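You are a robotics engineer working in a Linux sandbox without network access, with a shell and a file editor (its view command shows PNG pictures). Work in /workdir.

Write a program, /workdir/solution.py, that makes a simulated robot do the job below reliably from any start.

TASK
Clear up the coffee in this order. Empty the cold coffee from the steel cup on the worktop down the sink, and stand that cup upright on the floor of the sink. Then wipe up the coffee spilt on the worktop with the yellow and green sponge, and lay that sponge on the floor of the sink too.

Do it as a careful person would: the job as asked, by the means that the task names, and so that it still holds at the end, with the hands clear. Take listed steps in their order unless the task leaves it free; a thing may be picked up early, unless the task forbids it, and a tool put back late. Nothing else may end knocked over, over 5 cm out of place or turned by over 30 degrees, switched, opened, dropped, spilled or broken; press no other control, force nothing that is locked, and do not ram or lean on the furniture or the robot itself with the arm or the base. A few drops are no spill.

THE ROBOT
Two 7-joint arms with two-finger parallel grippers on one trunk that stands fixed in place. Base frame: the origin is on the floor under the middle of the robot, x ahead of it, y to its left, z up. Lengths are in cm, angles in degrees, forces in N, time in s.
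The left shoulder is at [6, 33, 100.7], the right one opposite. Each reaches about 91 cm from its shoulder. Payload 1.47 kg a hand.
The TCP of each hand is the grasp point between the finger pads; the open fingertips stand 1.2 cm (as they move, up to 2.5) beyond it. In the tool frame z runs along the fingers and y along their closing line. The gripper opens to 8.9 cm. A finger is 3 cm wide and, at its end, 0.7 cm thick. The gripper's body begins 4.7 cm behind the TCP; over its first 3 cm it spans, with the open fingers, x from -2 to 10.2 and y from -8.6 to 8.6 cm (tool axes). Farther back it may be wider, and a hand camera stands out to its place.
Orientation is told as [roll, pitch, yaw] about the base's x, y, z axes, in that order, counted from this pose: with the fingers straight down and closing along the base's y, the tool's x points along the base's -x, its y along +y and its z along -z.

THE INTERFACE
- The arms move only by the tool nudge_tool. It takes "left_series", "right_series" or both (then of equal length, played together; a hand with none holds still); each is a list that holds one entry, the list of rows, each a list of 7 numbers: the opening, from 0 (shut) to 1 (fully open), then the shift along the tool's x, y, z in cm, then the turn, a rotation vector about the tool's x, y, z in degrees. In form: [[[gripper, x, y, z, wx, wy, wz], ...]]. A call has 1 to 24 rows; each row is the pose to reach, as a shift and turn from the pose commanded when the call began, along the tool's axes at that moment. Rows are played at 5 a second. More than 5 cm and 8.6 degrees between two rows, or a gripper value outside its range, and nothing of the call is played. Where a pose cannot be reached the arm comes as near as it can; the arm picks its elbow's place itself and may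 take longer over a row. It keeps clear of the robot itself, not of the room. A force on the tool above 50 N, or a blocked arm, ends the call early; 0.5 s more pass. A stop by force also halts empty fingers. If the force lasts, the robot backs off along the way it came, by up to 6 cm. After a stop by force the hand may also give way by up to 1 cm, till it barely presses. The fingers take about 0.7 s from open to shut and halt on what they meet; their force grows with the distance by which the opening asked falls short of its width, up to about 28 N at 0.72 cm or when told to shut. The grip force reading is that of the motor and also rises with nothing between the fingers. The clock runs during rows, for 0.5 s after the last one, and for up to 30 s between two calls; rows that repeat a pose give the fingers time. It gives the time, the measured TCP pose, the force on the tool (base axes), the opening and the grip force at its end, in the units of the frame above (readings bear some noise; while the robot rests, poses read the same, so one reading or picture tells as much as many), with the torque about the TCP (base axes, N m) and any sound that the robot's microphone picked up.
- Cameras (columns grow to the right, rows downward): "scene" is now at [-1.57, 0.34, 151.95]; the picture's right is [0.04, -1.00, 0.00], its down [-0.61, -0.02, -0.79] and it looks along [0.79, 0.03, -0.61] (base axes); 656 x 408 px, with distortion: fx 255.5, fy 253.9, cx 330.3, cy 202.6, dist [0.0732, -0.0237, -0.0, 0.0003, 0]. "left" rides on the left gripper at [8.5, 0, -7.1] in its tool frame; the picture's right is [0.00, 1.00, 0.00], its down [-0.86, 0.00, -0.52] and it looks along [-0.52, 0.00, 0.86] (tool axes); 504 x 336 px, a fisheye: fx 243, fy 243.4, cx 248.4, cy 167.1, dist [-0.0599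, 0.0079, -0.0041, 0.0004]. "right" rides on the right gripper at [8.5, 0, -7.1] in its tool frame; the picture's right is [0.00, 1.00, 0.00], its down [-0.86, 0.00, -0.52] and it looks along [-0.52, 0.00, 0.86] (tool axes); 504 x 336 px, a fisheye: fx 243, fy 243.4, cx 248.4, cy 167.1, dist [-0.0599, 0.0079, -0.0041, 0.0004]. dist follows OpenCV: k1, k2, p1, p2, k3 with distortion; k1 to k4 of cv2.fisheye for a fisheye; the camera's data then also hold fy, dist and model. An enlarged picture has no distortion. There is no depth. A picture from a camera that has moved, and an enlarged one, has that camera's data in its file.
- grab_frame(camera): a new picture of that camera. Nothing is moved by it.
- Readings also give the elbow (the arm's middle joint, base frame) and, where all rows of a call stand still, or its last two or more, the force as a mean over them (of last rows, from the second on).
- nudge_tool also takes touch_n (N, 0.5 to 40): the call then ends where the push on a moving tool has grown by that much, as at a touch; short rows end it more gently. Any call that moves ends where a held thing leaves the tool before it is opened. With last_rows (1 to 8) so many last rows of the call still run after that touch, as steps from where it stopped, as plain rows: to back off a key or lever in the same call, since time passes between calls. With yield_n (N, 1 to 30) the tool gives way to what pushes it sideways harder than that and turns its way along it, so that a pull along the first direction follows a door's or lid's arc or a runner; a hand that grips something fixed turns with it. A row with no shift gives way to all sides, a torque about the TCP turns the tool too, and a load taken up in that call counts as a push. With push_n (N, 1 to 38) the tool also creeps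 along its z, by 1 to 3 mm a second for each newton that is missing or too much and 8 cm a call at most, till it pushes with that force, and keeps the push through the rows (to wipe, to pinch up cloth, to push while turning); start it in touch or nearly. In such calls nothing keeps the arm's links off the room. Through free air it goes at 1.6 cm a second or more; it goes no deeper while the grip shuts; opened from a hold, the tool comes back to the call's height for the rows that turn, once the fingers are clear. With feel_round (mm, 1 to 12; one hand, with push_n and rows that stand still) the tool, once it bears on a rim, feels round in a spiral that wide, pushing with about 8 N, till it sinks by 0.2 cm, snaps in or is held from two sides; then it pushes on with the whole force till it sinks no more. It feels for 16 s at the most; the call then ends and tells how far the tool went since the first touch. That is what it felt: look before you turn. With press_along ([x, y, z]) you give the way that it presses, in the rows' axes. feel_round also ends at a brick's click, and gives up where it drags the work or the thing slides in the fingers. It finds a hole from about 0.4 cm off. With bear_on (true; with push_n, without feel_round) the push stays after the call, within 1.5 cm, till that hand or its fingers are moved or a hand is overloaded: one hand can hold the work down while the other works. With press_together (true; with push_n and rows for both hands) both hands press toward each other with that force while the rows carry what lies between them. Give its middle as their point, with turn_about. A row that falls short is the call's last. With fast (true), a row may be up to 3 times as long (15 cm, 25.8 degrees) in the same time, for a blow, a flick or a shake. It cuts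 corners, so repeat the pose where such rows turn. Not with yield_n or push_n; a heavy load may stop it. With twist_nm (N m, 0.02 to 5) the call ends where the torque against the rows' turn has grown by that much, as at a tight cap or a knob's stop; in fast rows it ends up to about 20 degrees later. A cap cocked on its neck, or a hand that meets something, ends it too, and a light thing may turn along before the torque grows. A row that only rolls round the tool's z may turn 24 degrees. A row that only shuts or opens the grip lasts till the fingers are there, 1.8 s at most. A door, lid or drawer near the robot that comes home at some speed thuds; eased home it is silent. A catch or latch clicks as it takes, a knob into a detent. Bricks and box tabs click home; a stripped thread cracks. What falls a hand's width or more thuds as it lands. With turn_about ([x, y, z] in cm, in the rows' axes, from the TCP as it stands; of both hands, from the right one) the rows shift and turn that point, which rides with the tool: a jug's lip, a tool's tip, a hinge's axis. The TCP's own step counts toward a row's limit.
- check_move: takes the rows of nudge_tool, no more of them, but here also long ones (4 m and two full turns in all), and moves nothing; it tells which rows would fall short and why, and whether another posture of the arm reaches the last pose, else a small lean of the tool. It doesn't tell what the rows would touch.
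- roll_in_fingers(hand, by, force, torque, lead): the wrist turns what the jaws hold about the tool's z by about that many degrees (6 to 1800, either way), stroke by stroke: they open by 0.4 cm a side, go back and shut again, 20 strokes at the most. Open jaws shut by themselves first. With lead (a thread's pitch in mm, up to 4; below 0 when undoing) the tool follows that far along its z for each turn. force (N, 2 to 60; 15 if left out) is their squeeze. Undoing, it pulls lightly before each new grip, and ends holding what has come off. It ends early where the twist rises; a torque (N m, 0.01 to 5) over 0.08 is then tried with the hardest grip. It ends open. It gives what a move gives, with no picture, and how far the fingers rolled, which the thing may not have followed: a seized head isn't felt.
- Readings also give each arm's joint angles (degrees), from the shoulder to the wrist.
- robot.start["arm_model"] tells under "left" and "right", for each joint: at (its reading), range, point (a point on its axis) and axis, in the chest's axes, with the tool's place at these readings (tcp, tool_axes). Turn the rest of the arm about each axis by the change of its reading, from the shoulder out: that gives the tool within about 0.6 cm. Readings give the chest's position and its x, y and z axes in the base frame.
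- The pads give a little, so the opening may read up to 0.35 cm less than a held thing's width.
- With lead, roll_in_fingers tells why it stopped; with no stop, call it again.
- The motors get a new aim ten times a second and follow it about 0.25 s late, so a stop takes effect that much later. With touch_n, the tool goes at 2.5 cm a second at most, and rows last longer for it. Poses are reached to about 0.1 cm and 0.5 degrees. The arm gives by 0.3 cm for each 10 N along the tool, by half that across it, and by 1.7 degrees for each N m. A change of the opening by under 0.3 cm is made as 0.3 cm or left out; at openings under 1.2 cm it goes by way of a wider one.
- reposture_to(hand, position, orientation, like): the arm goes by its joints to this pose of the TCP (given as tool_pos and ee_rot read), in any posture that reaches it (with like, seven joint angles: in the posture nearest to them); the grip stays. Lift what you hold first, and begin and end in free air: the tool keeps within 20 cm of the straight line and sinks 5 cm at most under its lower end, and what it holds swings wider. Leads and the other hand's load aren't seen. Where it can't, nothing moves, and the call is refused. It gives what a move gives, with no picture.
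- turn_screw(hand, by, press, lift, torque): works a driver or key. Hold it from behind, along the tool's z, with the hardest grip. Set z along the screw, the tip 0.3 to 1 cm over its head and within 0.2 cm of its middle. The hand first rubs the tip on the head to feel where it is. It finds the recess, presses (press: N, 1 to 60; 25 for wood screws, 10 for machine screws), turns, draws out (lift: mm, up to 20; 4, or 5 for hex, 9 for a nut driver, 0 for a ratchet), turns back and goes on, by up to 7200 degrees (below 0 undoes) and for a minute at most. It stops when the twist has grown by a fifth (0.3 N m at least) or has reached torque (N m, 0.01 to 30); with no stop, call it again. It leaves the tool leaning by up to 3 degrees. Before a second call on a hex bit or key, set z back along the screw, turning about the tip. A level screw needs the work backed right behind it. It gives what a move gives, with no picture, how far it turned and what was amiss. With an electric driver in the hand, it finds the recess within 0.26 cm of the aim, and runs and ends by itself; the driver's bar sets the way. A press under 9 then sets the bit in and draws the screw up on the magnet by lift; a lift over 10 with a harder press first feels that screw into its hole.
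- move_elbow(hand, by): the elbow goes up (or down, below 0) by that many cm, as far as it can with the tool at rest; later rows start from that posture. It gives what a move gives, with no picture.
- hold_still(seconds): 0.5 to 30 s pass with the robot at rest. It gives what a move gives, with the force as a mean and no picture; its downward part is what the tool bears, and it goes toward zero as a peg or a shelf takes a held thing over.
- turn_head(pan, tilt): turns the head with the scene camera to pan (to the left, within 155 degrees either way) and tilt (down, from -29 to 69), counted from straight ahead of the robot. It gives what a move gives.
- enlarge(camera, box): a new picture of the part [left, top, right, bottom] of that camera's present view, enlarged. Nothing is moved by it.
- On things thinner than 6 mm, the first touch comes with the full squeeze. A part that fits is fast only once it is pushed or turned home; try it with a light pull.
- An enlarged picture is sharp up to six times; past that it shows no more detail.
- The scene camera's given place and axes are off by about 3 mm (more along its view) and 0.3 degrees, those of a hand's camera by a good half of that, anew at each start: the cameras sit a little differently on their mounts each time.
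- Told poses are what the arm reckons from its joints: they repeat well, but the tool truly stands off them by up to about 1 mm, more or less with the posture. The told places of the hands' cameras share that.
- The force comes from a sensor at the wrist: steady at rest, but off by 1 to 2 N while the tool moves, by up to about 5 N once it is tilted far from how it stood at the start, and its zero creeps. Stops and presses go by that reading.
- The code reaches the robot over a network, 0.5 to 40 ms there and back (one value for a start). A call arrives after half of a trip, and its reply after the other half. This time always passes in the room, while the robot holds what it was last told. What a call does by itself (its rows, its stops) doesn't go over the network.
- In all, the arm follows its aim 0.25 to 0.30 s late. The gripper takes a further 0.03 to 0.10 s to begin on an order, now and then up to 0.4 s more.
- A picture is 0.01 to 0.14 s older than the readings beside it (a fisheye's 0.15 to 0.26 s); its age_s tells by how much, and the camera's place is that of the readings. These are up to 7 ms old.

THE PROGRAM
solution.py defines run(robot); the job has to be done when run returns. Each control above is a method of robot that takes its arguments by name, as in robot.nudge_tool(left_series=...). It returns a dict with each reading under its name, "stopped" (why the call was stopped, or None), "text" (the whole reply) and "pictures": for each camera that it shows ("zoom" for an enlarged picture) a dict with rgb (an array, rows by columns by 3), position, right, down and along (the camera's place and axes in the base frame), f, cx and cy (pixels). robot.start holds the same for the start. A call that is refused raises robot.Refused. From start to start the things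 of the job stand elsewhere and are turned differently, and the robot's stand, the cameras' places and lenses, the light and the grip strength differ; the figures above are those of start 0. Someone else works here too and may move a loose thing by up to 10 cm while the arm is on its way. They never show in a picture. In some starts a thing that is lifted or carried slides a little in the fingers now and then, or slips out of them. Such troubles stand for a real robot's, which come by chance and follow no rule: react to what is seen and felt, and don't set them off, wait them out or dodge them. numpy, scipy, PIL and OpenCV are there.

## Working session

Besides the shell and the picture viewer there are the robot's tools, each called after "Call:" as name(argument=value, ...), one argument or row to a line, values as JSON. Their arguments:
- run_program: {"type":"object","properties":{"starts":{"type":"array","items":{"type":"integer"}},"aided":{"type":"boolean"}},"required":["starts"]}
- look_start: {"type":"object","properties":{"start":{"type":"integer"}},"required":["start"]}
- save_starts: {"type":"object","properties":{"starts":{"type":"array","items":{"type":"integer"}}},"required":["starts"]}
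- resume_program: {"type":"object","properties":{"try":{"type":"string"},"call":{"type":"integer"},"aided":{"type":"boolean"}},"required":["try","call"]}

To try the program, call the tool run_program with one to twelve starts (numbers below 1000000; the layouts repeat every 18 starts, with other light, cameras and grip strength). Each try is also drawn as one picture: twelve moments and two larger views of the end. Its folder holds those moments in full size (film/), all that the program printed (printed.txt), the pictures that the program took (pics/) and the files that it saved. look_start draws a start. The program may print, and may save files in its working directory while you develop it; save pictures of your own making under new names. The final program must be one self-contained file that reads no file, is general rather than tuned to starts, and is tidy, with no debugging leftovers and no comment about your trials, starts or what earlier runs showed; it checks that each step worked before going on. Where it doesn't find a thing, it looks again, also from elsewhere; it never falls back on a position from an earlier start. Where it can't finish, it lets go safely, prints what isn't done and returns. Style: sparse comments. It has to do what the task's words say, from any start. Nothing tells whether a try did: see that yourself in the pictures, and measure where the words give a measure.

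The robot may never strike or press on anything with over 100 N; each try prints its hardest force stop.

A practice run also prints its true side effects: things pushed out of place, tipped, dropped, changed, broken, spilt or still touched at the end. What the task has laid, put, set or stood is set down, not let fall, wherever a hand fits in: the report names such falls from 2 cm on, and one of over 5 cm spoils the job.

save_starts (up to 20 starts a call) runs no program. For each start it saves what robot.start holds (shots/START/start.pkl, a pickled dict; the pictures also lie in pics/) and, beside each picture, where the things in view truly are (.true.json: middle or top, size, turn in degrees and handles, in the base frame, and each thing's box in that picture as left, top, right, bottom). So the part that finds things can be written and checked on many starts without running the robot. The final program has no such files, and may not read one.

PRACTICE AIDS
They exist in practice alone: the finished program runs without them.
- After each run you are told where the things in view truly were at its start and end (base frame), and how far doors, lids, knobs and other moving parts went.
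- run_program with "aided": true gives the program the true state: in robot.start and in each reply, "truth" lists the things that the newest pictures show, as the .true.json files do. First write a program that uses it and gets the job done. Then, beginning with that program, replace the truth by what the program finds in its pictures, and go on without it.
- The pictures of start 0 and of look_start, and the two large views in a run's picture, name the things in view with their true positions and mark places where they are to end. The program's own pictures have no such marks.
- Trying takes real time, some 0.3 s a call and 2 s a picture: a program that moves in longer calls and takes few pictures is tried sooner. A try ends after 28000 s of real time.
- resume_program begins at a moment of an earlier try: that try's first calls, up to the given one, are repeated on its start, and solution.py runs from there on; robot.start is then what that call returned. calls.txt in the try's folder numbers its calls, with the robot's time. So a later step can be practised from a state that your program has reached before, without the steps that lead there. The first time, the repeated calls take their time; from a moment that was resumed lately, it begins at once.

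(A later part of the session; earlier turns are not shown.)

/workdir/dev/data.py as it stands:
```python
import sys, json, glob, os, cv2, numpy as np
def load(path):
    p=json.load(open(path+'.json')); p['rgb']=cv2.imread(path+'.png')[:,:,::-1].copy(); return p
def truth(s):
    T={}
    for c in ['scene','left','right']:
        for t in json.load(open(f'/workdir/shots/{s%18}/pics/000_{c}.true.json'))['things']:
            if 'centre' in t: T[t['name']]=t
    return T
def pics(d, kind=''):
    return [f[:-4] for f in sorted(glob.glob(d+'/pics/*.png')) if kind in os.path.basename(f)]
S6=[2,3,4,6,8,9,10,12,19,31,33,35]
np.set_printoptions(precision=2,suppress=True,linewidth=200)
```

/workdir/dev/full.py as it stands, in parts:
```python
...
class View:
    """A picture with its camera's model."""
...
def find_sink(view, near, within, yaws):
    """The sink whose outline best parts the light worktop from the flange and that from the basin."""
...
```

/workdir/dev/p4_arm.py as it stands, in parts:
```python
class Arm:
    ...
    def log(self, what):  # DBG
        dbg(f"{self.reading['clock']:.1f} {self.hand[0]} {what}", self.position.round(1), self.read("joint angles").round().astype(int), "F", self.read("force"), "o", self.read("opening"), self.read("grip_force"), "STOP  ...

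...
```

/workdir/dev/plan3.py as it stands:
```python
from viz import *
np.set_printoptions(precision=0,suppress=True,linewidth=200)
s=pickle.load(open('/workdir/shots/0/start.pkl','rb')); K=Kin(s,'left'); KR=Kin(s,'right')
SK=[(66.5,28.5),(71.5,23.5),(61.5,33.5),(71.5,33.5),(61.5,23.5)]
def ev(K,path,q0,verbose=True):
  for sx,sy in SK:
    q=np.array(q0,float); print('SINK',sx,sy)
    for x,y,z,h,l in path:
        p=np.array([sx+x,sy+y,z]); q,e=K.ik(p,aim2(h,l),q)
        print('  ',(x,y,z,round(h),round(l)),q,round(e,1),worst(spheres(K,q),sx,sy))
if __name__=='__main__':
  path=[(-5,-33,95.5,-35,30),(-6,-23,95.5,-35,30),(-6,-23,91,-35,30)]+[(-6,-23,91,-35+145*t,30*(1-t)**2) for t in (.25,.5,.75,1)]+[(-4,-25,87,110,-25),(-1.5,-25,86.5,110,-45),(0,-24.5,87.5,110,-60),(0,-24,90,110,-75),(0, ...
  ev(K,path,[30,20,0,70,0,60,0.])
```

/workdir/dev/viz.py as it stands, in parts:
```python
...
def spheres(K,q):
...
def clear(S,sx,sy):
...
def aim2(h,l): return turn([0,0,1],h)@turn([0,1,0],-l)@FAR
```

View /workdir/v/a.png

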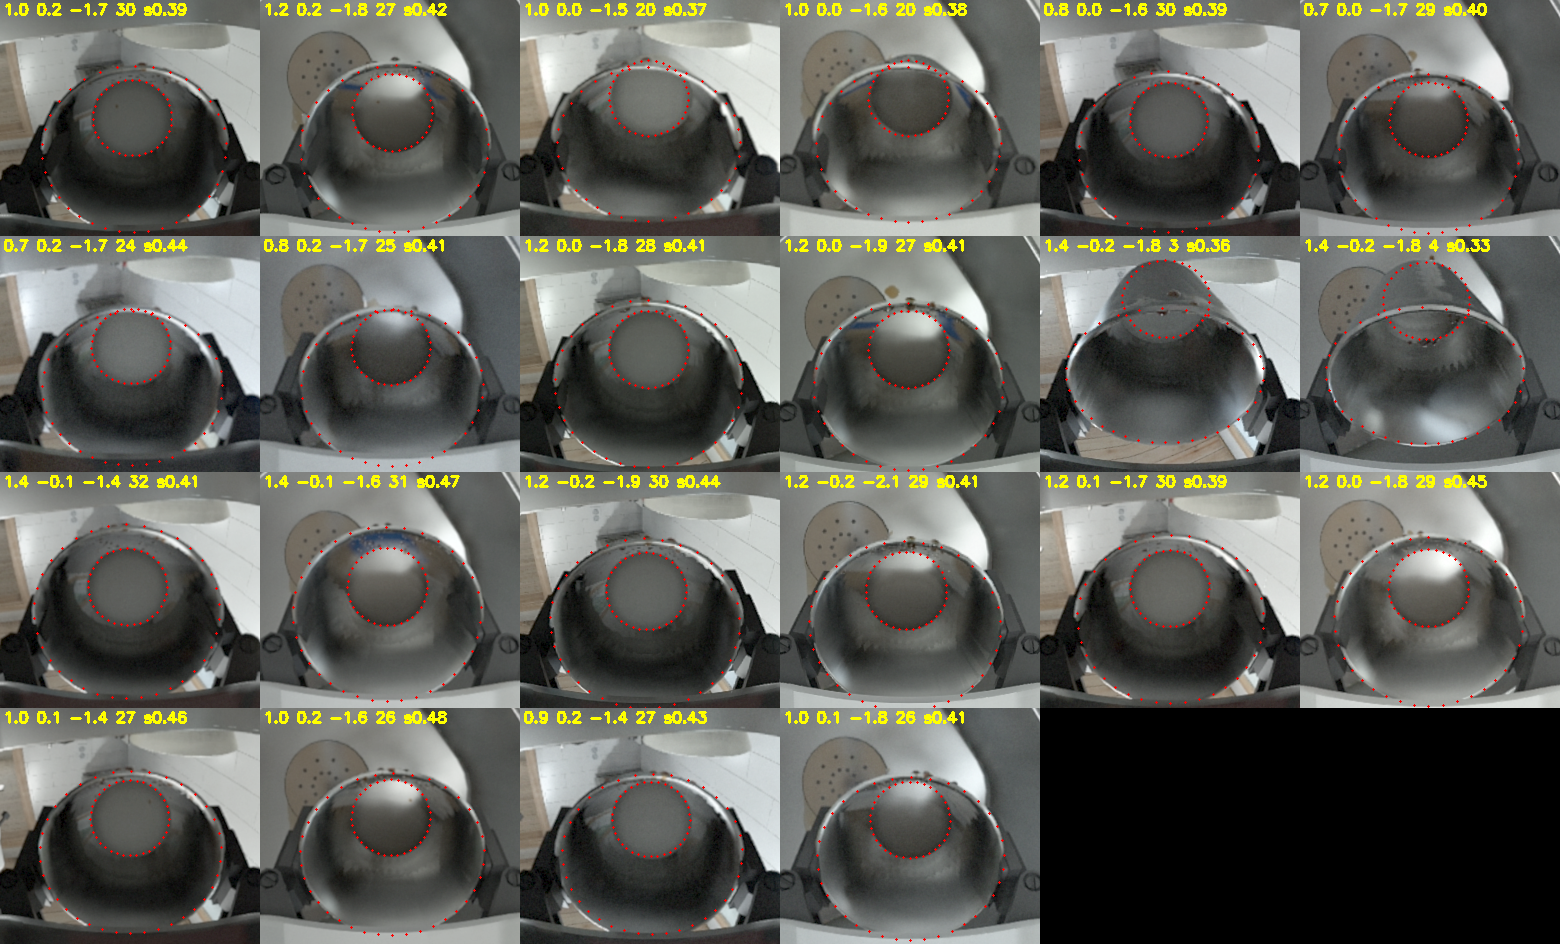

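```bash
cd /workdir/runs; for d in 008_* 009_*; do echo "== $d"; grep -E "^cups|^sponge|seen|^inside|^film|^sink" $d/log.txt | cut -c1-60 | tr '\n' '|' | sed 's/  */ /g; s/array//g' | cut -c1-560; echo; grep -E "^[0-9.]+ [lr] " $d/log.txt | awk '{for(i=1;i<=NF;i++) if($i=="o" && $(i+1)>6 && $(i+1)<8) printf "%s%s/%s ",$2,$(i+1),$(i+2)}'; echo; done
```

```text
== 008_start40
sink 0.64 [66.4 33.8] 0.0|cups [([63.8, -7.9, 95.5]), ([52.7, 4.4, 95.5]), | seen 0 [63.8 -8. 95.5]| seen 1 [63.7 -8. 95.5]| seen 2 [63.7 -8.1 95.5]|inside [34. 43. 52.] 59.0|sponge [ 67. -50. 88. 98.7]| seen 0 [ 67.5 -50.4 88. 98. ]| seen 1 [ 67.3 -50.1 88. 98.1]| seen 2 [ 67.3 -50. 88. 97.1]|film [-0.004 0.014 0.048 0.063 0.072]|film [-0.005 -0. 0.006 0.009 0.017]|

l7.24/27.3 l7.24/27.2 l7.24/27.5 l7.24/27.5 l7.12/27.0 l7.12/26.7 l7.12/26.7 l7.12/25.9 l7.12/26.8 l7.0/23.0 l7.0/22.9 l7.0/22.5 l7.0/22.8 
== 008_start41
sink 0.63 [66.4 29. ] 0.0|cups [([ 67.1, -25.9, 95.5]), ([52. , 0.7, 95.5]| seen 0 [ 68. -26.7 95.5]| seen 1 [ 68. -26.6 95.5]| seen 2 [ 68. -26.6 95.5]| seen 0 [ 64.3 -14.2 95.5]| seen 1 [ 64.2 -14.2 95.5]| seen 2 [ 64.3 -14.1 95.5]|inside [23. 31. 36.] 60.0|sponge [ 69.9 -42.4 88. 56.6]| seen 0 [ 71.6 -43.7 88. 56.7]| seen 1 [ 71.6 -43.5 88. 56.3]| seen 2 [ 71.7 -43.4 88. 55.3]|film [-0.003 0.018 0.056 0.071 0.076]|film [-0.005 0. 0.008 0.012 0.021]|

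r7.31/26.5 r7.31/27.0 r7.31/26.9 r7.31/26.7 l7.31/27.4 l7.29/27.4 l7.29/27.9 l7.29/28.0 l7.29/27.9 l7.29/28.1 l7.29/27.3 l7.29/26.4 l7.29/27.1 l7.29/26.7 l7.29/27.1 l7.29/27.3 l7.29/27.0 
== 008_start42
sink 0.64 [66.4 28.6] 0.0|cups [([64.7, -8.6, 95.5]), ([52.4, -0.8, 95.5])]| seen 0 [65.3 -8.3 95.5]| seen 1 [65. -8.1 95.5]| seen 2 [64.9 -8.3 95.5]|inside [23. 30. 34.] 51.0|sponge [ 67.6 -36.8 88. 114.9]| seen 0 [ 67.9 -37.1 88. 113.7]| seen 1 [ 68.2 -37.2 88. 114.4]| seen 2 [ 68. -37. 88. 114.6]|film [-0.002 0.017 0.041 0.045 0.056]|film [-0.004 0. 0.006 0.01 0.019]|

l7.25/27.5 l7.25/27.4 l7.25/27.2 l7.25/27.7 l7.19/27.2 l7.19/26.9 l7.19/25.8 l7.19/26.0 l7.16/25.8 l7.16/25.2 l7.16/25.7 l7.16/25.5 l7.08/21.6 
== 008_start45
sink 0.67 [66.8 23.2] 0.0|cups [([ 65.7, -14.7, 95.5])]| seen 0 [ 65.8 -14.8 95.5]| seen 1 [ 65.6 -14.8 95.5]| seen 2 [ 65.6 -14.8 95.5]|inside [26. 31. 38.] 54.0|sponge [ 64.8 -51.9 88. 146. ]| seen 0 [ 65.5 -52.2 88. -33.7]| seen 1 [ 65.6 -52.3 88. -34.4]| seen 2 [ 65.7 -52.3 88. -33.7]|film [-0.003 0.015 0.047 0.065 0.072]|film [-0.004 -0. 0.006 0.009 0.022]|

l7.32/21.4 l7.32/21.6 l7.32/21.6 l7.32/21.3 l7.32/21.1 l7.32/21.6 l7.32/21.1 l7.32/20.9 l7.28/21.3 l7.28/21.3 l7.28/21.2 l7.28/20.4 l7.32/20.8 
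== 008_start55
sink 0.62 [65.4 28.2] 0.0|cups [([ 68.2, -14.2, 95.5]), ([52.3, -0.7, 95.5]| seen 0 [ 69. -14.3 95.5]| seen 1 [ 68.9 -14. 95.5]| seen 2 [ 68.9 -14. 95.5]|inside [28. 35. 43.] 58.0|sponge [ 58.5 -52.1 88. 164.7]| seen 0 [ 59.4 -52.5 88. -14.7]| seen 1 [ 59.5 -52.6 88. -15.3]| seen 2 [ 59.6 -52.7 88. -15.8]|film [-0.003 0.014 0.046 0.062 0.07 ]|film [-0.004 0. 0.006 0.009 0.019]|

l6.96/26.3 l6.96/26.6 l6.96/26.7 l6.96/25.9 l6.96/26.3 l6.96/26.7 l6.96/26.3 l6.96/25.8 l6.96/25.5 l6.96/25.1 l6.96/25.8 l6.96/25.7 l6.96/25.4 l6.92/25.2 
== 008_start56
sink 0.72 [66.8 23.6] -1.5|cups [([ 87.3, -12. , 95.5])]| seen 0 [ 87.2 -11.9 95.5]| seen 1 [ 87. -11.8 95.5]| seen 2 [ 87.1 -11.8 95.5]| seen 0 [ 63.8 -19.3 95.5]| seen 1 [ 63.6 -19.2 95.5]| seen 2 [ 63.6 -19.3 95.5]|inside [29. 33. 38.] 52.0|sponge [ 64. -50. 88. 28.6]| seen 0 [ 65. -50.8 88. 29.1]| seen 1 [ 64.8 -50.6 88. 28.9]| seen 2 [ 64.8 -50.6 88. 29.7]|film [-0.003 0.014 0.042 0.058 0.069]|film [-0.004 0. 0.007 0.011 0.021]|

r6.99/23.4 r6.99/24.0 r6.97/24.0 r6.81/21.0 r6.81/20.4 r6.81/20.6 l6.99/23.6 l6.99/23.3 l6.99/23.4 l6.99/23.5 l6.99/23.9 l6.99/23.5 l6.89/20.5 l6.84/23.4 l6.81/23.6 l6.81/23.4 l6.76/22.7 l6.76/22.2 l6.76/23.0 
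== 009_start54
sink 0.74 [66.4 29. ] 0.0|cups [([ 63.7, -21.5, 95.5]), ([ 47.9, -28.7, 95| seen 0 [ 63.2 -22.3 95.5]| seen 1 [ 63.1 -22.2 95.5]| seen 2 [ 63.1 -22.2 95.5]|inside [24. 29. 37.] 45.0|sponge [ 56.7 -50.7 88. 137.5]| seen 0 [ 56.6 -51.3 88. 136.7]| seen 1 [ 57. -51.6 88. 136.6]| seen 2 [ 56.8 -51.6 88. 136.5]|film [-0.003 0.02 0.042 0.045 0.05 ]|film [-0.004 0.001 0.01 0.013 0.022]|

l6.95/22.7 l6.95/23.4 l6.95/22.8 l6.95/23.0 l6.95/23.3 l6.95/23.0 l6.95/23.0 l6.95/22.5 l6.84/20.0 l6.84/20.4 l6.84/19.7 l6.8/18.2 l6.8/18.5 
== 009_start57
sink 0.67 [71. 28.4] 0.0|cups [([ 70.7, -19.1, 95.5])]| seen 0 [ 71.1 -18.9 95.5]| seen 1 [ 71.1 -18.9 95.5]| seen 2 [ 71.2 -18.9 95.5]| seen 0 [ 69.3 -14.5 95.5]| seen 1 [ 69.3 -14.6 95.5]| seen 2 [ 69.3 -14.6 95.5]|inside [21. 27. 31.] 58.0|sponge [ 66. -52.9 88. 78.7]| seen 0 [ 66.8 -53.2 88. 78.7]| seen 1 [ 66.8 -53. 88. 78.7]| seen 2 [ 66.9 -53. 88. 78.7]|film [-0.004 0.015 0.053 0.068 0.074]|film [-0.005 -0.001 0.006 0.01 0.018]|

r6.83/27.2 r6.83/27.3 r6.83/27.2 r6.83/26.7 l7.16/27.6 l7.16/26.9 l7.16/26.7 l7.16/27.3 l7.16/27.3 l7.13/26.8 l6.75/27.5 l6.75/26.2 l6.75/26.8 l6.75/26.2 l6.75/26.6 l6.75/26.6 l6.75/26.5 
== 009_start61
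sink 0.76 [66.8 23.6] 0.0|cups [([ 69.3, -26.8, 95.5]), ([ 48.2, -33.5, 95| seen 0 [ 68.9 -26.9 95.5]| seen 1 [ 69. -26.9 95.5]| seen 2 [ 69. -26.9 95.5]| seen 0 [ 64.7 -19.2 95.5]| seen 1 [ 64.7 -19.2 95.5]| seen 2 [ 64.7 -19.2 95.5]|inside [22. 27. 33.] 46.0|sponge [ 62.9 -51.7 88. 168.7]| seen 0 [ 63.1 -52.4 88. -12.8]| seen 1 [ 63.3 -52.6 88. -12.5]| seen 2 [ 63.4 -52.6 88. -12.5]|film [-0.002 0.018 0.042 0.049 0.059]|film [-0.004 0. 0.006 0.01 0.021]|

r6.88/27.5 r6.88/27.4 r6.88/27.1 r6.88/27.1 l7.04/27.3 l7.04/26.4 l7.04/27.2 l7.04/26.5 l7.04/27.4 l7.04/27.5 l7.04/26.4 l7.0/26.2 l7.0/26.5 l7.0/26.5 l7.0/26.2 l7.0/25.8 l7.0/25.9 
== 009_start62
sink 0.59 [65.4 23.4] 0.0|cups [([ 67.9, -33.1, 95.5]), ([ 47.4, -33.6, 95| seen 0 [ 68.9 -33.3 95.5]| seen 1 [ 68.7 -33.1 95.5]| seen 2 [ 68.6 -33.3 95.5]| seen 0 [ 63.4 -19.6 95.5]| seen 1 [ 63.3 -19.7 95.5]| seen 2 [ 63.3 -19.7 95.5]|inside [21. 24. 29.] 51.0|sponge [ 56.9 -56.6 88. 95.9]| seen 0 [ 57.8 -57.4 88. 96.1]| seen 1 [ 57.9 -57.3 88. 95.2]| seen 2 [ 57.7 -57. 88. 94.6]|film [-0.003 0.018 0.045 0.06 0.068]|film [-0.005 -0.001 0.006 0.01 0.021]|

r6.84/25.8 r6.84/25.7 r6.84/26.1 r6.84/26.1 r6.84/26.0 l7.25/26.2 l7.25/26.2 l7.25/26.4 l7.25/26.0 l7.25/25.9 l7.25/25.6 l7.19/25.7 l7.19/24.8 l7.19/24.5 l7.19/24.6 l7.19/25.2 l7.19/24.8 l7.19/24.9 
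== 009_start64
sink 0.8 [62.2 28. ] 0.0|cups [([ 65.5, -21.9, 95.5]), ([49.6, -0.8, 95.5]| seen 0 [ 64.5 -21.5 95.5]| seen 1 [ 64.4 -21.5 95.5]| seen 2 [ 64.4 -21.5 95.5]|inside [25. 30. 38.] 48.0|sponge [ 46.5 -44.8 88. 72.5]| seen 0 [ 46.2 -44.9 88. 72.9]| seen 1 [ 46.3 -44.8 88. 72.6]| seen 2 [ 46.4 -44.6 88. 72.5]|film [-0.005 0.018 0.041 0.044 0.048]|film [-0.006 -0.001 0.007 0.011 0.021]|

l7.03/26.2 l7.03/26.1 l7.03/26.5 l7.03/26.2 l7.03/26.5 l7.03/26.1 l7.0/25.1 l7.0/24.7 l7.0/24.9 l7.0/24.5 l7.0/24.8 l7.0/24.3 l7.0/24.5 
== 009_start65
sink 0.68 [66.6 28.2] -1.5|cups [([ 65.5, -18.2, 95.5]), ([67.1, -1.7, 95.5]| seen 0 [ 66. -18. 95.5]| seen 1 [ 65.6 -17.7 95.5]| seen 2 [ 65.9 -17.6 95.5]|inside [17. 28. 34.] 47.0|sponge [ 60.4 -50.6 88. 167.2]| seen 0 [ 61.4 -50.7 88. -12. ]| seen 1 [ 61.5 -50.9 88. -12.8]| seen 2 [ 61.7 -50.8 88. -13.1]|film [-0.006 0.015 0.044 0.061 0.068]|film [-0.007 -0. 0.009 0.012 0.022]|

l7.23/28.1 l7.23/28.0 l7.23/27.7 l7.23/27.9 l7.23/28.0 l7.23/27.3 l7.19/26.2 l7.16/24.3 l7.16/23.9 l7.16/24.3 l6.93/25.1 l6.93/25.4 l6.93/24.8 
== 009_start67
sink 0.77 [67. 28.2] 0.0|cups [([ 69.2, -14.5, 95.5]), ([52.9, -0.7, 95.5]| seen 0 [ 68.5 -14.4 95.5]| seen 1 [ 68.5 -14.5 95.5]| seen 2 [ 68.5 -14.3 95.5]|inside [30. 39. 47.] 51.0|sponge [ 67.2 -38.1 88. 18.8]| seen 0 [ 67.4 -37.9 88. 18.4]| seen 1 [ 67.5 -37.9 88. 18.1]| seen 2 [ 67.7 -37.8 88. 18.4]|film [-0.003 0.02 0.043 0.052 0.063]|film [-0.004 0.001 0.009 0.012 0.021]|

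l7.26/26.9 l7.26/26.5 l7.03/27.3 l7.03/27.1 l7.03/27.1 l7.03/27.1 l7.03/26.9 l6.92/23.0 l6.92/22.9 l6.92/22.5 l6.92/23.0 l6.92/22.7 l6.92/22.2 
== 009_start68
sink 0.62 [66.2 23.8] 0.0|cups [([ 66.5, -15.9, 95.5]), ([67.2, -5.1, 95.5]| seen 0 [ 66.6 -16.6 95.5]| seen 1 [ 66.5 -16.5 95.5]| seen 2 [ 66.5 -16.5 95.5]|inside [30. 37. 44.] 54.0|sponge [ 61.6 -54.3 88. 80.9]| seen 0 [ 61.7 -55. 88. 80.5]| seen 1 [ 61.8 -55.1 88. 80.5]| seen 2 [ 61.9 -54.8 88. 79.4]|film [-0.003 0.015 0.039 0.055 0.067]|film [-0.004 0.001 0.01 0.013 0.018]|

l7.2/27.0 l7.2/26.8 l7.2/26.9 l7.2/26.7 l7.2/26.9 l7.2/26.7 l7.2/26.7 l7.2/26.7 l7.2/26.5 l7.2/26.5 l7.2/26.7 l7.2/25.9 l7.17/25.3 
== 009_start69
sink 0.65 [65.8 33.4] -1.5|cups [([ 63.5, -15.5, 95.5]), ([48.5, 3.4, 95.5]| seen 0 [ 64.4 -15.7 95.5]| seen 1 [ 64.2 -15.6 95.5]| seen 2 [ 64.2 -15.8 95.5]|inside [40. 49. 61.] 65.0|sponge [ 51.9 -42. 88. 124.3]| seen 0 [ 53.2 -42.3 88. 124.1]| seen 1 [ 53.3 -42.3 88. 124. ]| seen 2 [ 53.2 -42.3 88. 123.7]|film [-0.003 0.022 0.057 0.069 0.074]|film [-0.004 -0.001 0.008 0.011 0.019]|

l6.97/26.3 l6.97/26.6 l6.97/26.7 l6.97/26.6 l6.97/26.2 l6.97/26.5 l6.97/26.0 l6.97/25.5 l6.97/25.8 l6.97/26.4 l6.97/26.0 l6.97/25.7 l6.97/25.9 
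== 009_start70
sink 0.63 [61.6 33.6] -1.5|cups [([ 59.6, -16.1, 95.5]), ([48. , 3.4, 95.5]| seen 0 [ 59.7 -16.8 95.5]| seen 1 [ 59.4 -16.5 95.5]| seen 2 [ 59.6 -16.5 95.5]|inside [20. 25. 30.] 44.0|sponge [ 61.7 -33.7 88. 175.4]| seen 0 [ 62.4 -34.2 88. -4. ]| seen 1 [ 62.5 -34.2 88. -4.8]| seen 2 [ 62.6 -34.2 88. -5.2]|film [-0.005 0.013 0.037 0.053 0.063]|film [-0.006 -0.001 0.008 0.012 0.022]|

l7.31/27.8 l7.31/28.4 l7.31/27.4 l7.31/27.9 l7.31/27.7 l7.31/27.3 l7.31/27.5 l7.31/27.4 l7.31/27.1 l7.31/27.1 l7.31/27.2 l7.31/27.2 l7.31/27.1 
== 009_start71
sink 0.71 [61. 33.8] 0.0|cups [([ 61.7, -18.4, 95.5]), ([47.8, 3.5, 95.5]| seen 0 [ 61.9 -18.7 95.5]| seen 1 [ 61.7 -18.9 95.5]| seen 2 [ 61.8 -18.8 95.5]|inside [26. 32. 38.] 53.0|sponge [ 47.2 -46.5 88. 50. ]| seen 0 [ 48. -47.2 88. 49.8]| seen 1 [ 48.2 -47. 88. 49.6]| seen 2 [ 48.1 -46.9 88. 50.3]|film [-0.002 0.02 0.05 0.066 0.072]|film [-0.004 0. 0.006 0.01 0.018]|

l7.15/20.4 l7.15/20.6 l7.15/19.9 l7.15/20.5 l7.15/20.9 l7.15/20.7 l7.15/20.2 l7.15/19.9 l7.15/19.6 l7.15/19.3 l7.15/19.4 l7.15/19.0 l7.12/18.4 
```

```bash
cd /workdir/dev; python3 - <<'E'
from plan3 import *
print(K.lim if hasattr(K,'lim') else s['arm_model']['left']['range'])
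path=[(-1.5,-24,89,110,-75),(-1,-24,91,110,-82),(-1,-24,94,110,-92),(-1,-24,96,108,-100),(-1,-24,98,105,-110),(-1,-24,100,100,-120)]
ev(K,path,[3,33,8,108,106,64,36.])
E
```

```text
[[-175.  175.]
 [-116.  118.]
 [-175.  175.]
 [  -3.  181.]
 [-175.  175.]
 [ -95.  178.]
 [-175.  175.]]
SINK 66.5 28.5
   (-1.5, -24, 89, 110, -75) [  6.  32.   6. 108. 103.  56.  39.] 0.0 knuckle/top:4.8 hand/top:5.2 wrist+1/top:5.4
   (-1, -24, 91, 110, -82) [  3.  33.   8. 108. 107.  62.  36.] 0.0 hand/top:4.9 wrist+1/top:5.0 knuckle/top:5.7
   (-1, -24, 94, 110, -92) [ -0.  34.   9. 109. 111.  71.  32.] 0.0 hand/top:4.1 wrist+1/top:4.3 knuckle/top:6.8
   (-1, -24, 96, 108, -100) [ -2.  37.  11. 107. 112.  80.  31.] 0.0 wrist+1/top:3.0 hand/top:4.2 fore/top:5.8
   (-1, -24, 98, 105, -110) [ -5.  42.  13. 103. 112.  89.  30.] 0.0 wrist+1/top:0.8 fore/top:4.2 hand/top:5.0
   (-1, -24, 100, 100, -120) [ -6.  49.  15.  97. 111.  98.  32.] 0.0 wrist+1/top:-0.6 fore/top:3.8 hand/caddy:6.2
SINK 71.5 23.5
   (-1.5, -24, 89, 110, -75) [ 10.  42.   7.  93. 102.  51.  45.] 0.0 wrist+1/top:4.5 knuckle/top:4.8 hand/top:5.2
   (-1, -24, 91, 110, -82) [  7.  43.   9.  93. 106.  57.  41.] 0.0 wrist+1/top:4.2 hand/top:4.9 knuckle/top:5.7
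   (-1, -24, 94, 110, -92) [  4.  43.  12.  93. 111.  64.  36.] 0.0 wrist+1/top:3.7 hand/top:4.1 fore/top:6.6
   (-1, -24, 96, 108, -100) [  2.  46.  13.  91. 113.  72.  35.] 0.0 wrist+1/top:2.4 hand/top:4.2 fore/top:5.4
   (-1, -24, 98, 105, -110) [ -0.  51.  16.  87. 113.  81.  34.] 0.0 wrist+1/top:0.2 fore/top:3.8 hand/top:5.0
   (-1, -24, 100, 100, -120) [ -1.  58.  18.  79. 112.  90.  37.] 0.0 wrist+1/top:-1.1 fore/top:3.2 hand/caddy:6.2
SINK 61.5 33.5
   (-1.5, -24, 89, 110, -75) [  1.  24.   5. 121. 102.  62.  34.] 0.0 knuckle/top:4.8 hand/top:5.2 wrist-1/spout:5.4
   (-1, -24, 91, 110, -82) [ -1.  25.   6. 121. 104.  68.  32.] 0.0 hand/top:4.9 wrist+1/top:5.5 knuckle/top:5.7
   (-1, -24, 94, 110, -92) [ -4.  26.   7. 121. 108.  78.  29.] 0.0 hand/top:4.1 wrist+1/top:4.7 knuckle/top:6.8
   (-1, -24, 96, 108, -100) [ -6.  30.   8. 120. 109.  86.  28.] 0.0 wrist+1/top:3.4 hand/top:4.2 fore/top:6.0
   (-1, -24, 98, 105, -110) [ -8.  35.   9. 116. 109.  96.  27.] 0.0 wrist+1/top:1.2 fore/top:4.5 hand/top:5.0
   (-1, -24, 100, 100, -120) [-10.  41.  11. 110. 108. 106.  29.] 0.0 wrist+1/top:-0.2 fore/top:4.2 hand/caddy:6.2
SINK 71.5 33.5
   (-1.5, -24, 89, 110, -75) [ 2. 39.  3. 98. 96. 61. 44.] 0.0 wrist+1/top:4.5 knuckle/top:4.8 hand/top:5.2
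   (-1, -24, 91, 110, -82) [ -1.  40.   5.  97. 100.  66.  42.] 0.0 wrist+1/top:4.0 hand/top:4.9 knuckle/top:5.7
   (-1, -24, 94, 110, -92) [ -4.  41.   8.  98. 105.  74.  38.] 0.0 wrist+1/top:3.3 hand/top:4.1 fore/top:6.3
   (-1, -24, 96, 108, -100) [ -6.  44.   9.  96. 106.  81.  37.] 0.0 wrist+1/top:2.0 hand/top:4.2 fore/top:5.1
   (-1, -24, 98, 105, -110) [ -8.  49.  12.  91. 108.  90.  37.] 0.0 wrist+1/top:-0.2 fore/top:3.5 hand/top:5.0
   (-1, -24, 100, 100, -120) [-10.  56.  15.  84. 108.  98.  40.] 0.0 wrist+1/top:-1.4 fore/top:2.9 hand/caddy:6.2
SINK 61.5 23.5
   (-1.5, -24, 89, 110, -75) [  9.  28.  10. 116. 112.  52.  33.] 0.0 knuckle/top:4.8 hand/top:5.2 wrist-1/spout:5.3
   (-1, -24, 91, 110, -82) [  7.  28.  11. 116. 114.  59.  30.] 0.0 hand/top:4.9 knuckle/top:5.7 wrist+1/top:5.8
   (-1, -24, 94, 110, -92) [  4.  29.  12. 117. 118.  69.  26.] 0.0 hand/top:4.1 wrist+1/top:5.1 knuckle/top:6.8
   (-1, -24, 96, 108, -100) [  2.  32.  13. 116. 118.  78.  25.] 0.0 wrist+1/top:3.8 hand/top:4.2 fore/top:6.3
   (-1, -24, 98, 105, -110) [ -0.  37.  14. 113. 118.  88.  24.] 0.0 wrist+1/top:1.6 fore/top:4.8 hand/top:5.0
   (-1, -24, 100, 100, -120) [ -1.  43.  16. 107. 116.  98.  26.] 0.0 wrist+1/top:0.3 fore/top:4.5 hand/caddy:6.2
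```

```bash
cd /workdir/dev; python3 - <<'E'
from data import *
import cv2, numpy as np
ims=[]
for d in ('009_start65','008_start56','009_start57','009_start54','009_start69','009_start71'):
    f=pics(f'/workdir/runs/{d}','_left')[-1]
    im=cv2.imread(f+'.png'); im=(255*(im/255)**0.6).astype(np.uint8)
    ims.append(cv2.resize(im[40:280,130:370],None,fx=2.1,fy=2.1,interpolation=cv2.INTER_CUBIC))
cv2.imwrite('/workdir/v/a.png',np.vstack([np.hstack(ims[:3]),np.hstack(ims[3:])]))
E
```

```text
(no output)
```

View /workdir/v/a.png

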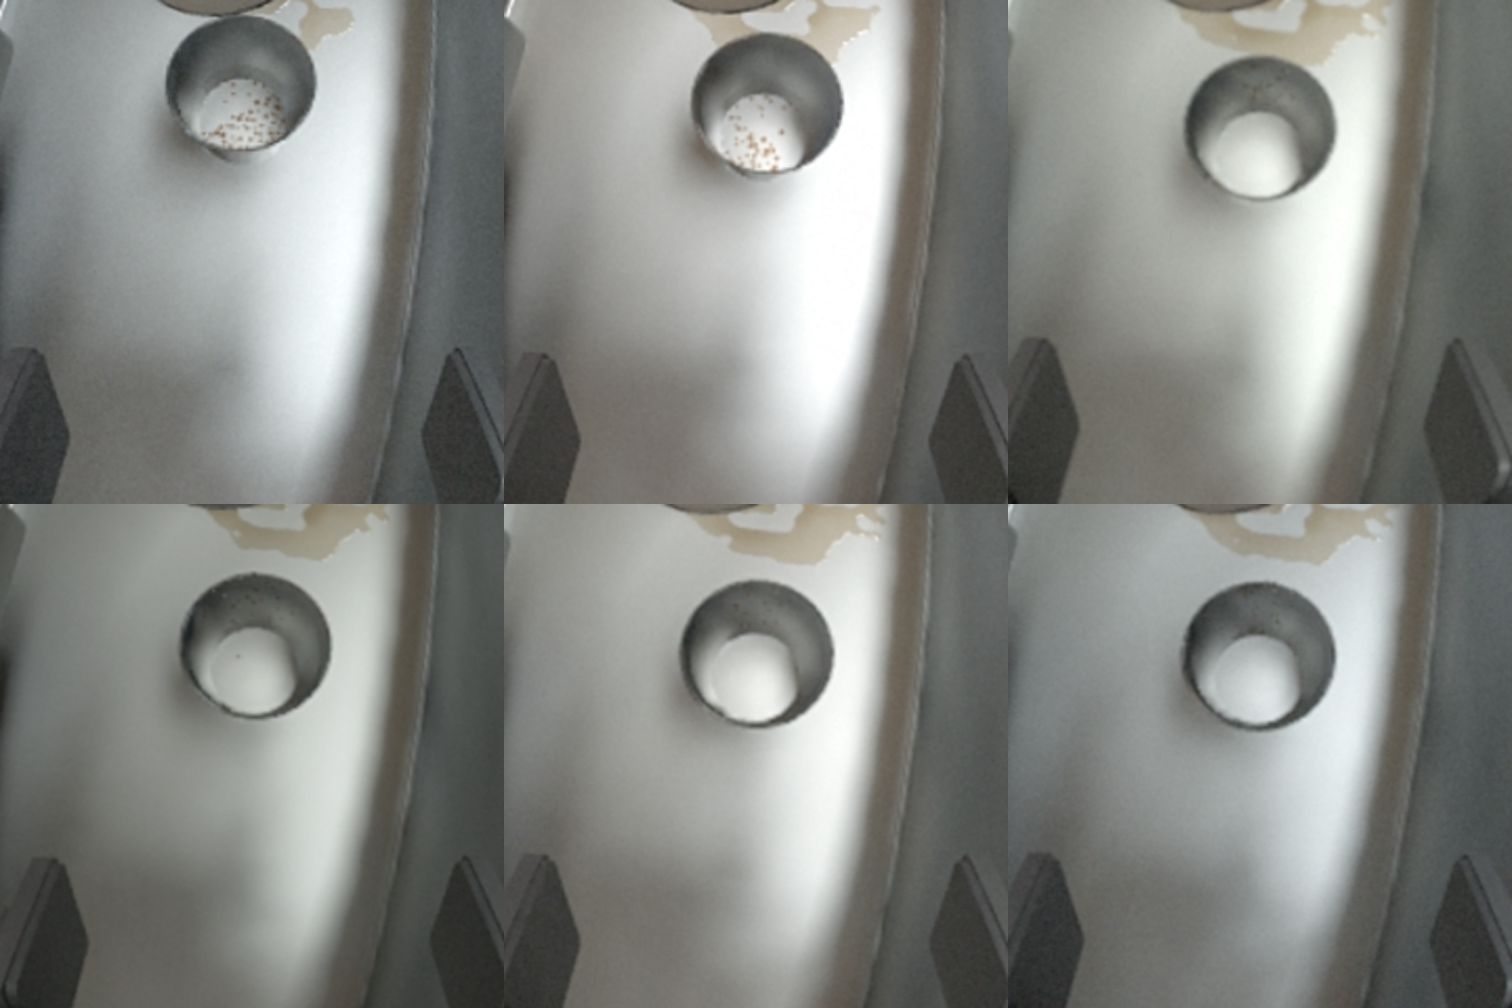

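View /workdir/runs/009_start65/film.png

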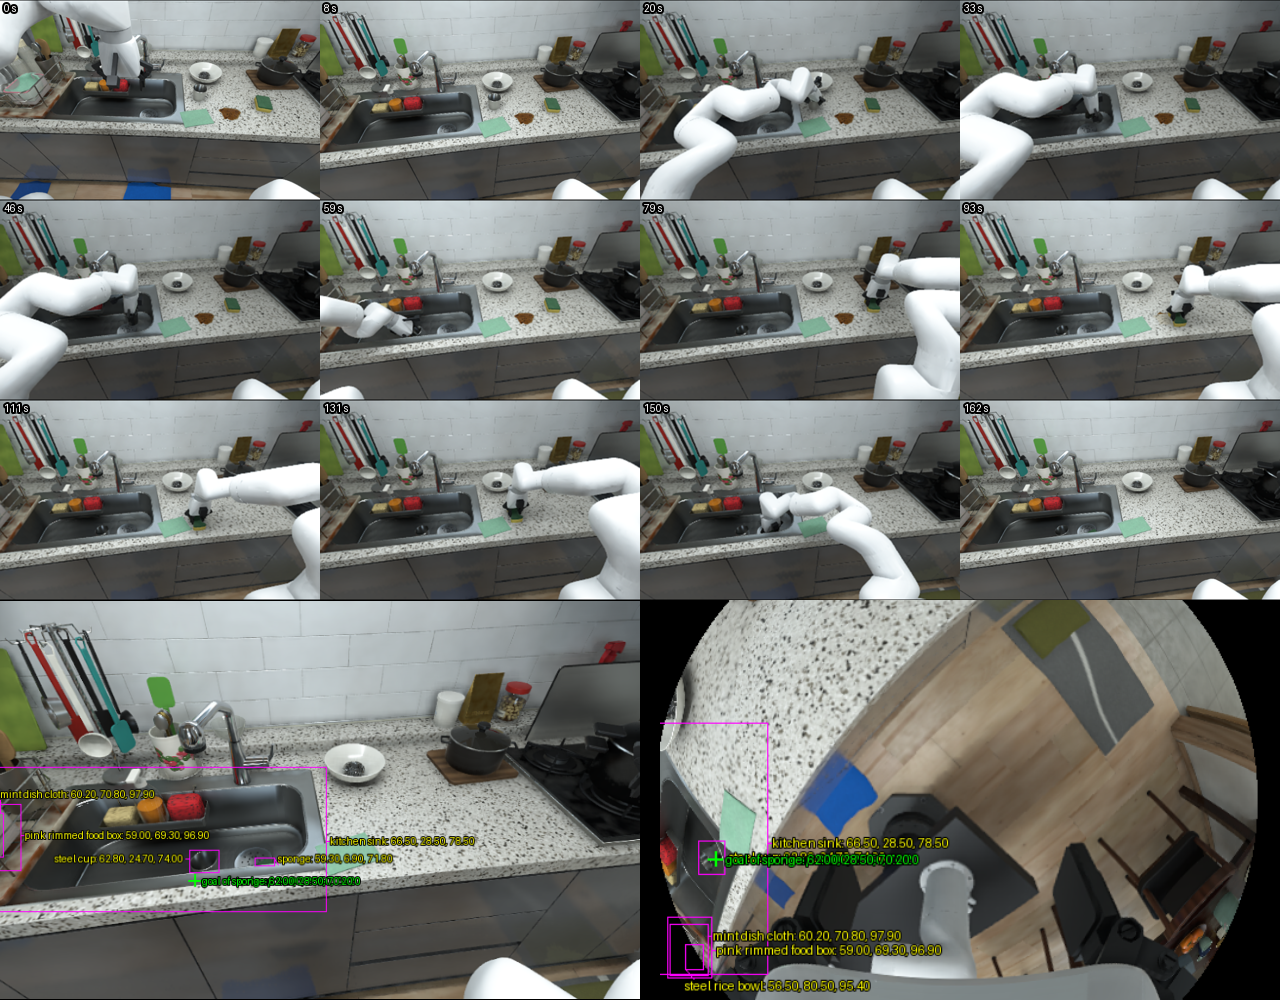

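```bash
cd /workdir/dev; python3 - <<'E'
from data import *
import cv2, numpy as np
ims=[]
for d in ('009_start65','009_start54','009_start57','009_start69'):
    fs=pics(f'/workdir/runs/{d}','_zoom')[-2:]
    for f in fs:
        im=cv2.imread(f+'.png').astype(np.float32)
        l=np.log(im+6); t=l[...,2]-l[...,0]; w=(l.mean(2)>cv2.GaussianBlur(l.mean(2),(0,0),15)).astype(np.float32)
        t=cv2.GaussianBlur(t*w,(0,0),5)/np.maximum(cv2.GaussianBlur(w,(0,0),5),0.1); t-=np.median(t)
        e=cv2.applyColorMap(np.clip(t/0.08*200+55,0,255).astype(np.uint8),cv2.COLORMAP_INFERNO)
        ims+= [cv2.resize(im.astype(np.uint8),(380,240)),cv2.resize(e,(380,240))]
cv2.imwrite('/workdir/v/a.png',np.vstack([np.hstack(ims[i:i+4]) for i in range(0,len(ims),4)]))
E
python3 - <<'E'
import sys; sys.path.insert(0,'/workdir/dev')
from plan3 import *
def worstpath(path,q0=[-19,33,17,109,32,43,-111.]):
    res=[]
    for sx,sy in SK:
        q=np.array(q0); m=(99,'')
        P=[np.array(a)+(np.array(b)-np.array(a))*t for a,b in zip(path,path[1:]) for t in np.linspace(0,1,5)]
        for x,y,z,h,l in P:
            q,e=K.ik(np.array([sx+x,sy+y,z]),aim2(h,l),q)
            o=clear(spheres(K,q),sx,sy); o.pop('finger/top'); k=min(o,key=o.get)
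            if e>0.3: m=(-99,'reach')
            if o[k]<m[0]: m=(o[k],f'{k}@{y:.0f},{z:.0f}')
        res.append(f'{m[0]:.1f} {m[1]}')
    return res
for l,y in ((30,0),(20,3),(10,6),(10,8),(0,8),(0,10),(0,12),(-10,13)):
    t=np.tan(np.radians(l)); back=lambda z:(-4.8-0.17*t*(z-75.7),y+0.98*t*(z-75.7),z,-80,l)
    print('stand',l,y,worstpath([(-4.8,0,88,-80,30),(-4.8,y,88,-80,l),(-4.8,y,75.7,-80,l),back(95),(-19,back(95)[1],110,-80,l)]))
for l in (30,20):
  for x,y in ((-4.8,-4),(-4.8,0),(-4.8,6),(-4.8,10),(-4.8,14),(-6.5,10),(-3,10)):
    t=np.tan(np.radians(l)); back=lambda z:(x-0.17*t*(z-75.7),y+0.98*t*(z-75.7),z,-80,l)
    print('retake',l,x,y,worstpath([back(91),back(75.7),(x,y,88,-80,l),(-4.8,0,88,-80,30)]))
E
```

```text
stand 30 0 ['1.9 knuckle/top@3,81', '1.9 knuckle/top@3,81', '1.9 knuckle/top@3,81', '1.9 knuckle/top@3,81', '1.9 knuckle/top@3,81']
stand 20 3 ['2.2 knuckle/top@5,81', '2.2 knuckle/top@5,81', '2.2 knuckle/top@5,81', '2.2 knuckle/top@5,81', '2.2 knuckle/top@5,81']
stand 10 6 ['2.5 knuckle/soap@6,88', '2.5 knuckle/soap@6,88', '2.5 knuckle/soap@6,88', '2.5 knuckle/soap@6,88', '2.5 knuckle/soap@6,88']
stand 10 8 ['2.5 knuckle/soap@8,88', '2.5 knuckle/soap@8,88', '2.5 knuckle/soap@8,88', '2.5 knuckle/soap@8,88', '2.5 knuckle/soap@8,88']
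stand 0 8 ['2.3 knuckle/soap@8,82', '2.3 knuckle/soap@8,82', '2.3 knuckle/soap@8,85', '2.3 knuckle/soap@8,88', '2.3 knuckle/soap@8,85']
stand 0 10 ['2.3 knuckle/soap@10,82', '2.3 knuckle/soap@10,82', '2.3 knuckle/soap@10,85', '2.3 knuckle/soap@10,88', '2.3 knuckle/soap@10,85']
stand 0 12 ['2.3 knuckle/soap@12,88', '2.3 knuckle/soap@12,88', '2.3 knuckle/soap@12,88', '2.3 knuckle/soap@12,88', '2.3 knuckle/soap@12,85']
stand -10 13 ['1.5 knuckle/soap@10,95', '1.5 knuckle/soap@10,95', '1.5 knuckle/soap@10,95', '1.5 knuckle/soap@10,95', '1.5 knuckle/soap@10,95']
retake 30 -4.8 -4 ['1.7 knuckle/top@0,83', '1.7 knuckle/top@0,83', '1.7 knuckle/top@0,83', '1.7 knuckle/top@0,83', '1.7 knuckle/top@0,83']
retake 30 -4.8 0 ['1.7 knuckle/top@4,83', '1.7 knuckle/top@4,83', '1.7 knuckle/top@4,83', '1.7 knuckle/top@4,83', '1.7 knuckle/top@4,83']
retake 30 -4.8 6 ['1.7 knuckle/top@10,83', '1.7 knuckle/top@10,83', '1.7 knuckle/top@10,83', '1.7 knuckle/top@10,83', '1.7 knuckle/top@10,83']
retake 30 -4.8 10 ['-0.5 box/rack@19,91', '-0.5 box/rack@19,91', '-0.5 box/rack@19,91', '-0.5 box/rack@19,91', '-0.5 box/rack@19,91']
retake 30 -4.8 14 ['-2.7 hand/rack@20,87', '-3.0 wrist+1/rack@18,83', '-2.7 hand/rack@20,87', '-2.7 hand/rack@20,87', '-2.7 hand/rack@20,87']
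retake 30 -6.5 10 ['-0.5 box/rack@19,91', '-0.5 box/rack@19,91', '-0.5 box/rack@19,91', '-0.5 box/rack@19,91', '-0.5 box/rack@19,91']
retake 30 -3 10 ['-0.5 box/rack@19,91', '-0.5 box/rack@19,91', '-0.5 box/rack@19,91', '-0.5 box/rack@19,91', '-0.5 box/rack@19,91']
retake 20 -4.8 -4 ['2.2 knuckle/top@-1,83', '2.2 knuckle/top@-1,83', '2.2 knuckle/top@-1,83', '2.2 knuckle/top@-1,83', '2.2 knuckle/top@-1,83']
retake 20 -4.8 0 ['2.2 knuckle/top@3,83', '2.2 knuckle/top@3,83', '2.2 knuckle/top@3,83', '2.2 knuckle/top@3,83', '2.2 knuckle/top@3,83']
retake 20 -4.8 6 ['2.2 knuckle/top@9,83', '2.2 knuckle/top@9,83', '2.2 knuckle/top@9,83', '2.2 knuckle/top@9,83', '2.2 knuckle/top@9,83']
retake 20 -4.8 10 ['2.2 knuckle/top@13,83', '2.2 knuckle/top@13,83', '2.2 knuckle/top@13,83', '2.2 knuckle/top@13,83', '2.2 knuckle/top@13,83']
retake 20 -4.8 14 ['0.7 box/rack@19,91', '0.7 box/rack@19,91', '0.7 box/rack@19,91', '0.7 box/rack@19,91', '0.7 box/rack@19,91']
retake 20 -6.5 10 ['0.6 knuckle/top@11,80', '0.6 knuckle/top@11,80', '0.6 knuckle/top@11,80', '0.6 knuckle/top@11,80', '0.6 knuckle/top@11,80']
retake 20 -3 10 ['0.9 knuckle/soap@10,82', '0.9 knuckle/soap@10,82', '0.9 knuckle/soap@10,82', '0.9 knuckle/soap@10,82', '0.9 knuckle/soap@10,85']
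```

View /workdir/v/a.png

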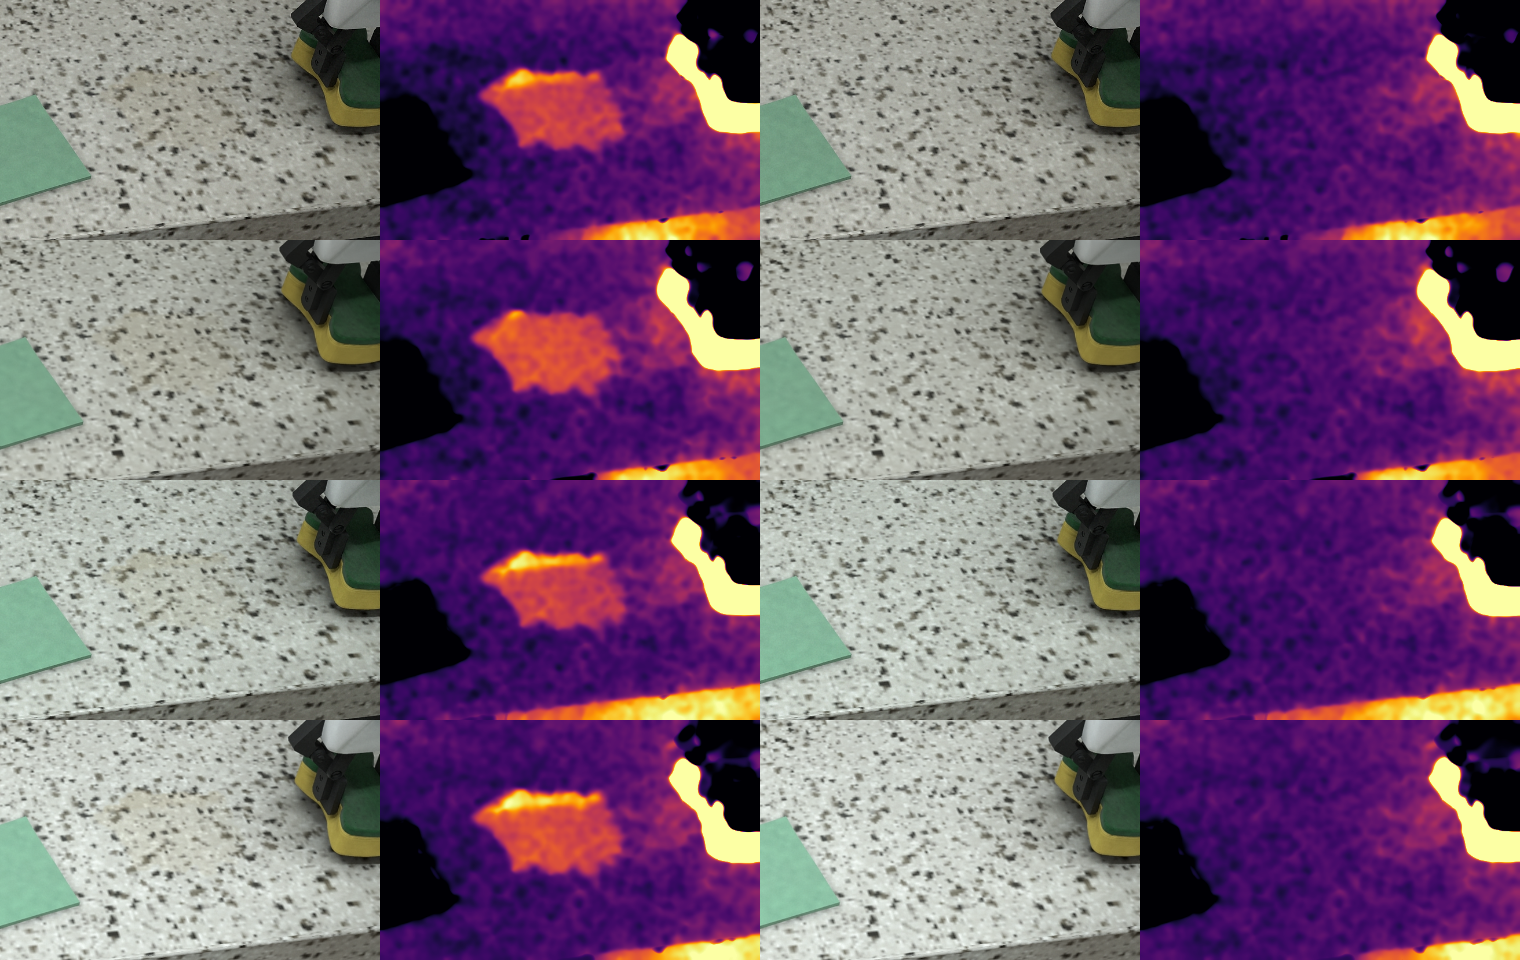

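```bash
cd /workdir/dev; cat data.py; python3 - <<'E'
from full import *
from data import *
import pickle, json, time
import full; full.dbg=lambda *a:None
for s in range(18):
    st=pickle.load(open(f'/workdir/shots/{s}/start.pkl','rb'))
    import glob
    tr=[t for f in glob.glob(f'/workdir/shots/{s}/pics/*scene*.true.json') for t in (lambda j: j if isinstance(j,list) else j.get('things',j))(json.load(open(f)))]
    if s==0: print(tr[:2])
    m=[t for t in tr if t.get('name')=='kitchen sink' and 'middle' in t]
    true=np.array(m[0]['middle'][:2]) if m else None
    out=[]
    for cam in ('left','right'):
        sc,sk=find_sink(View(st['pictures'][cam]),true+[0.7,-0.5],(2.4,2.4),[0])
        out.append(f'{sc:.2f} {(sk.middle-true).round(1)}')
    print(s,true,out, np.round(st['left_tool_pos']))
E
```

```text
import sys, json, glob, os, cv2, numpy as np
def load(path):
    p=json.load(open(path+'.json')); p['rgb']=cv2.imread(path+'.png')[:,:,::-1].copy(); return p
def truth(s):
    T={}
    for c in ['scene','left','right']:
        for t in json.load(open(f'/workdir/shots/{s%18}/pics/000_{c}.true.json'))['things']:
            if 'centre' in t: T[t['name']]=t
    return T
def pics(d, kind=''):
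    return [f[:-4] for f in sorted(glob.glob(d+'/pics/*.png')) if kind in os.path.basename(f)]
S6=[2,3,4,6,8,9,10,12,19,31,33,35]
np.set_printoptions(precision=2,suppress=True,linewidth=200)
[{'name': 'steel cup', 'centre': [63.5, -22.1, 91.8], 'size': [7.4, 7.4, 7.5], 'yaw': 107.0, 'tilt': 0, 'foot_top_z': [88.0, 95.5], 'box': [394, 211, 418, 240]}, {'name': 'kitchen sink', 'centre': [66.5, 28.5, 78.5], 'size': [68.0, 33.0, 19.0], 'yaw': -90.0, 'tilt': 0, 'foot_top_z': [69.0, 88.0], 'box': [119, 184, 370, 274]}]Traceback (most recent call last):
  File "<stdin>", line 14, in <module>
TypeError: unsupported operand type(s) for +: 'NoneType' and 'list'
```

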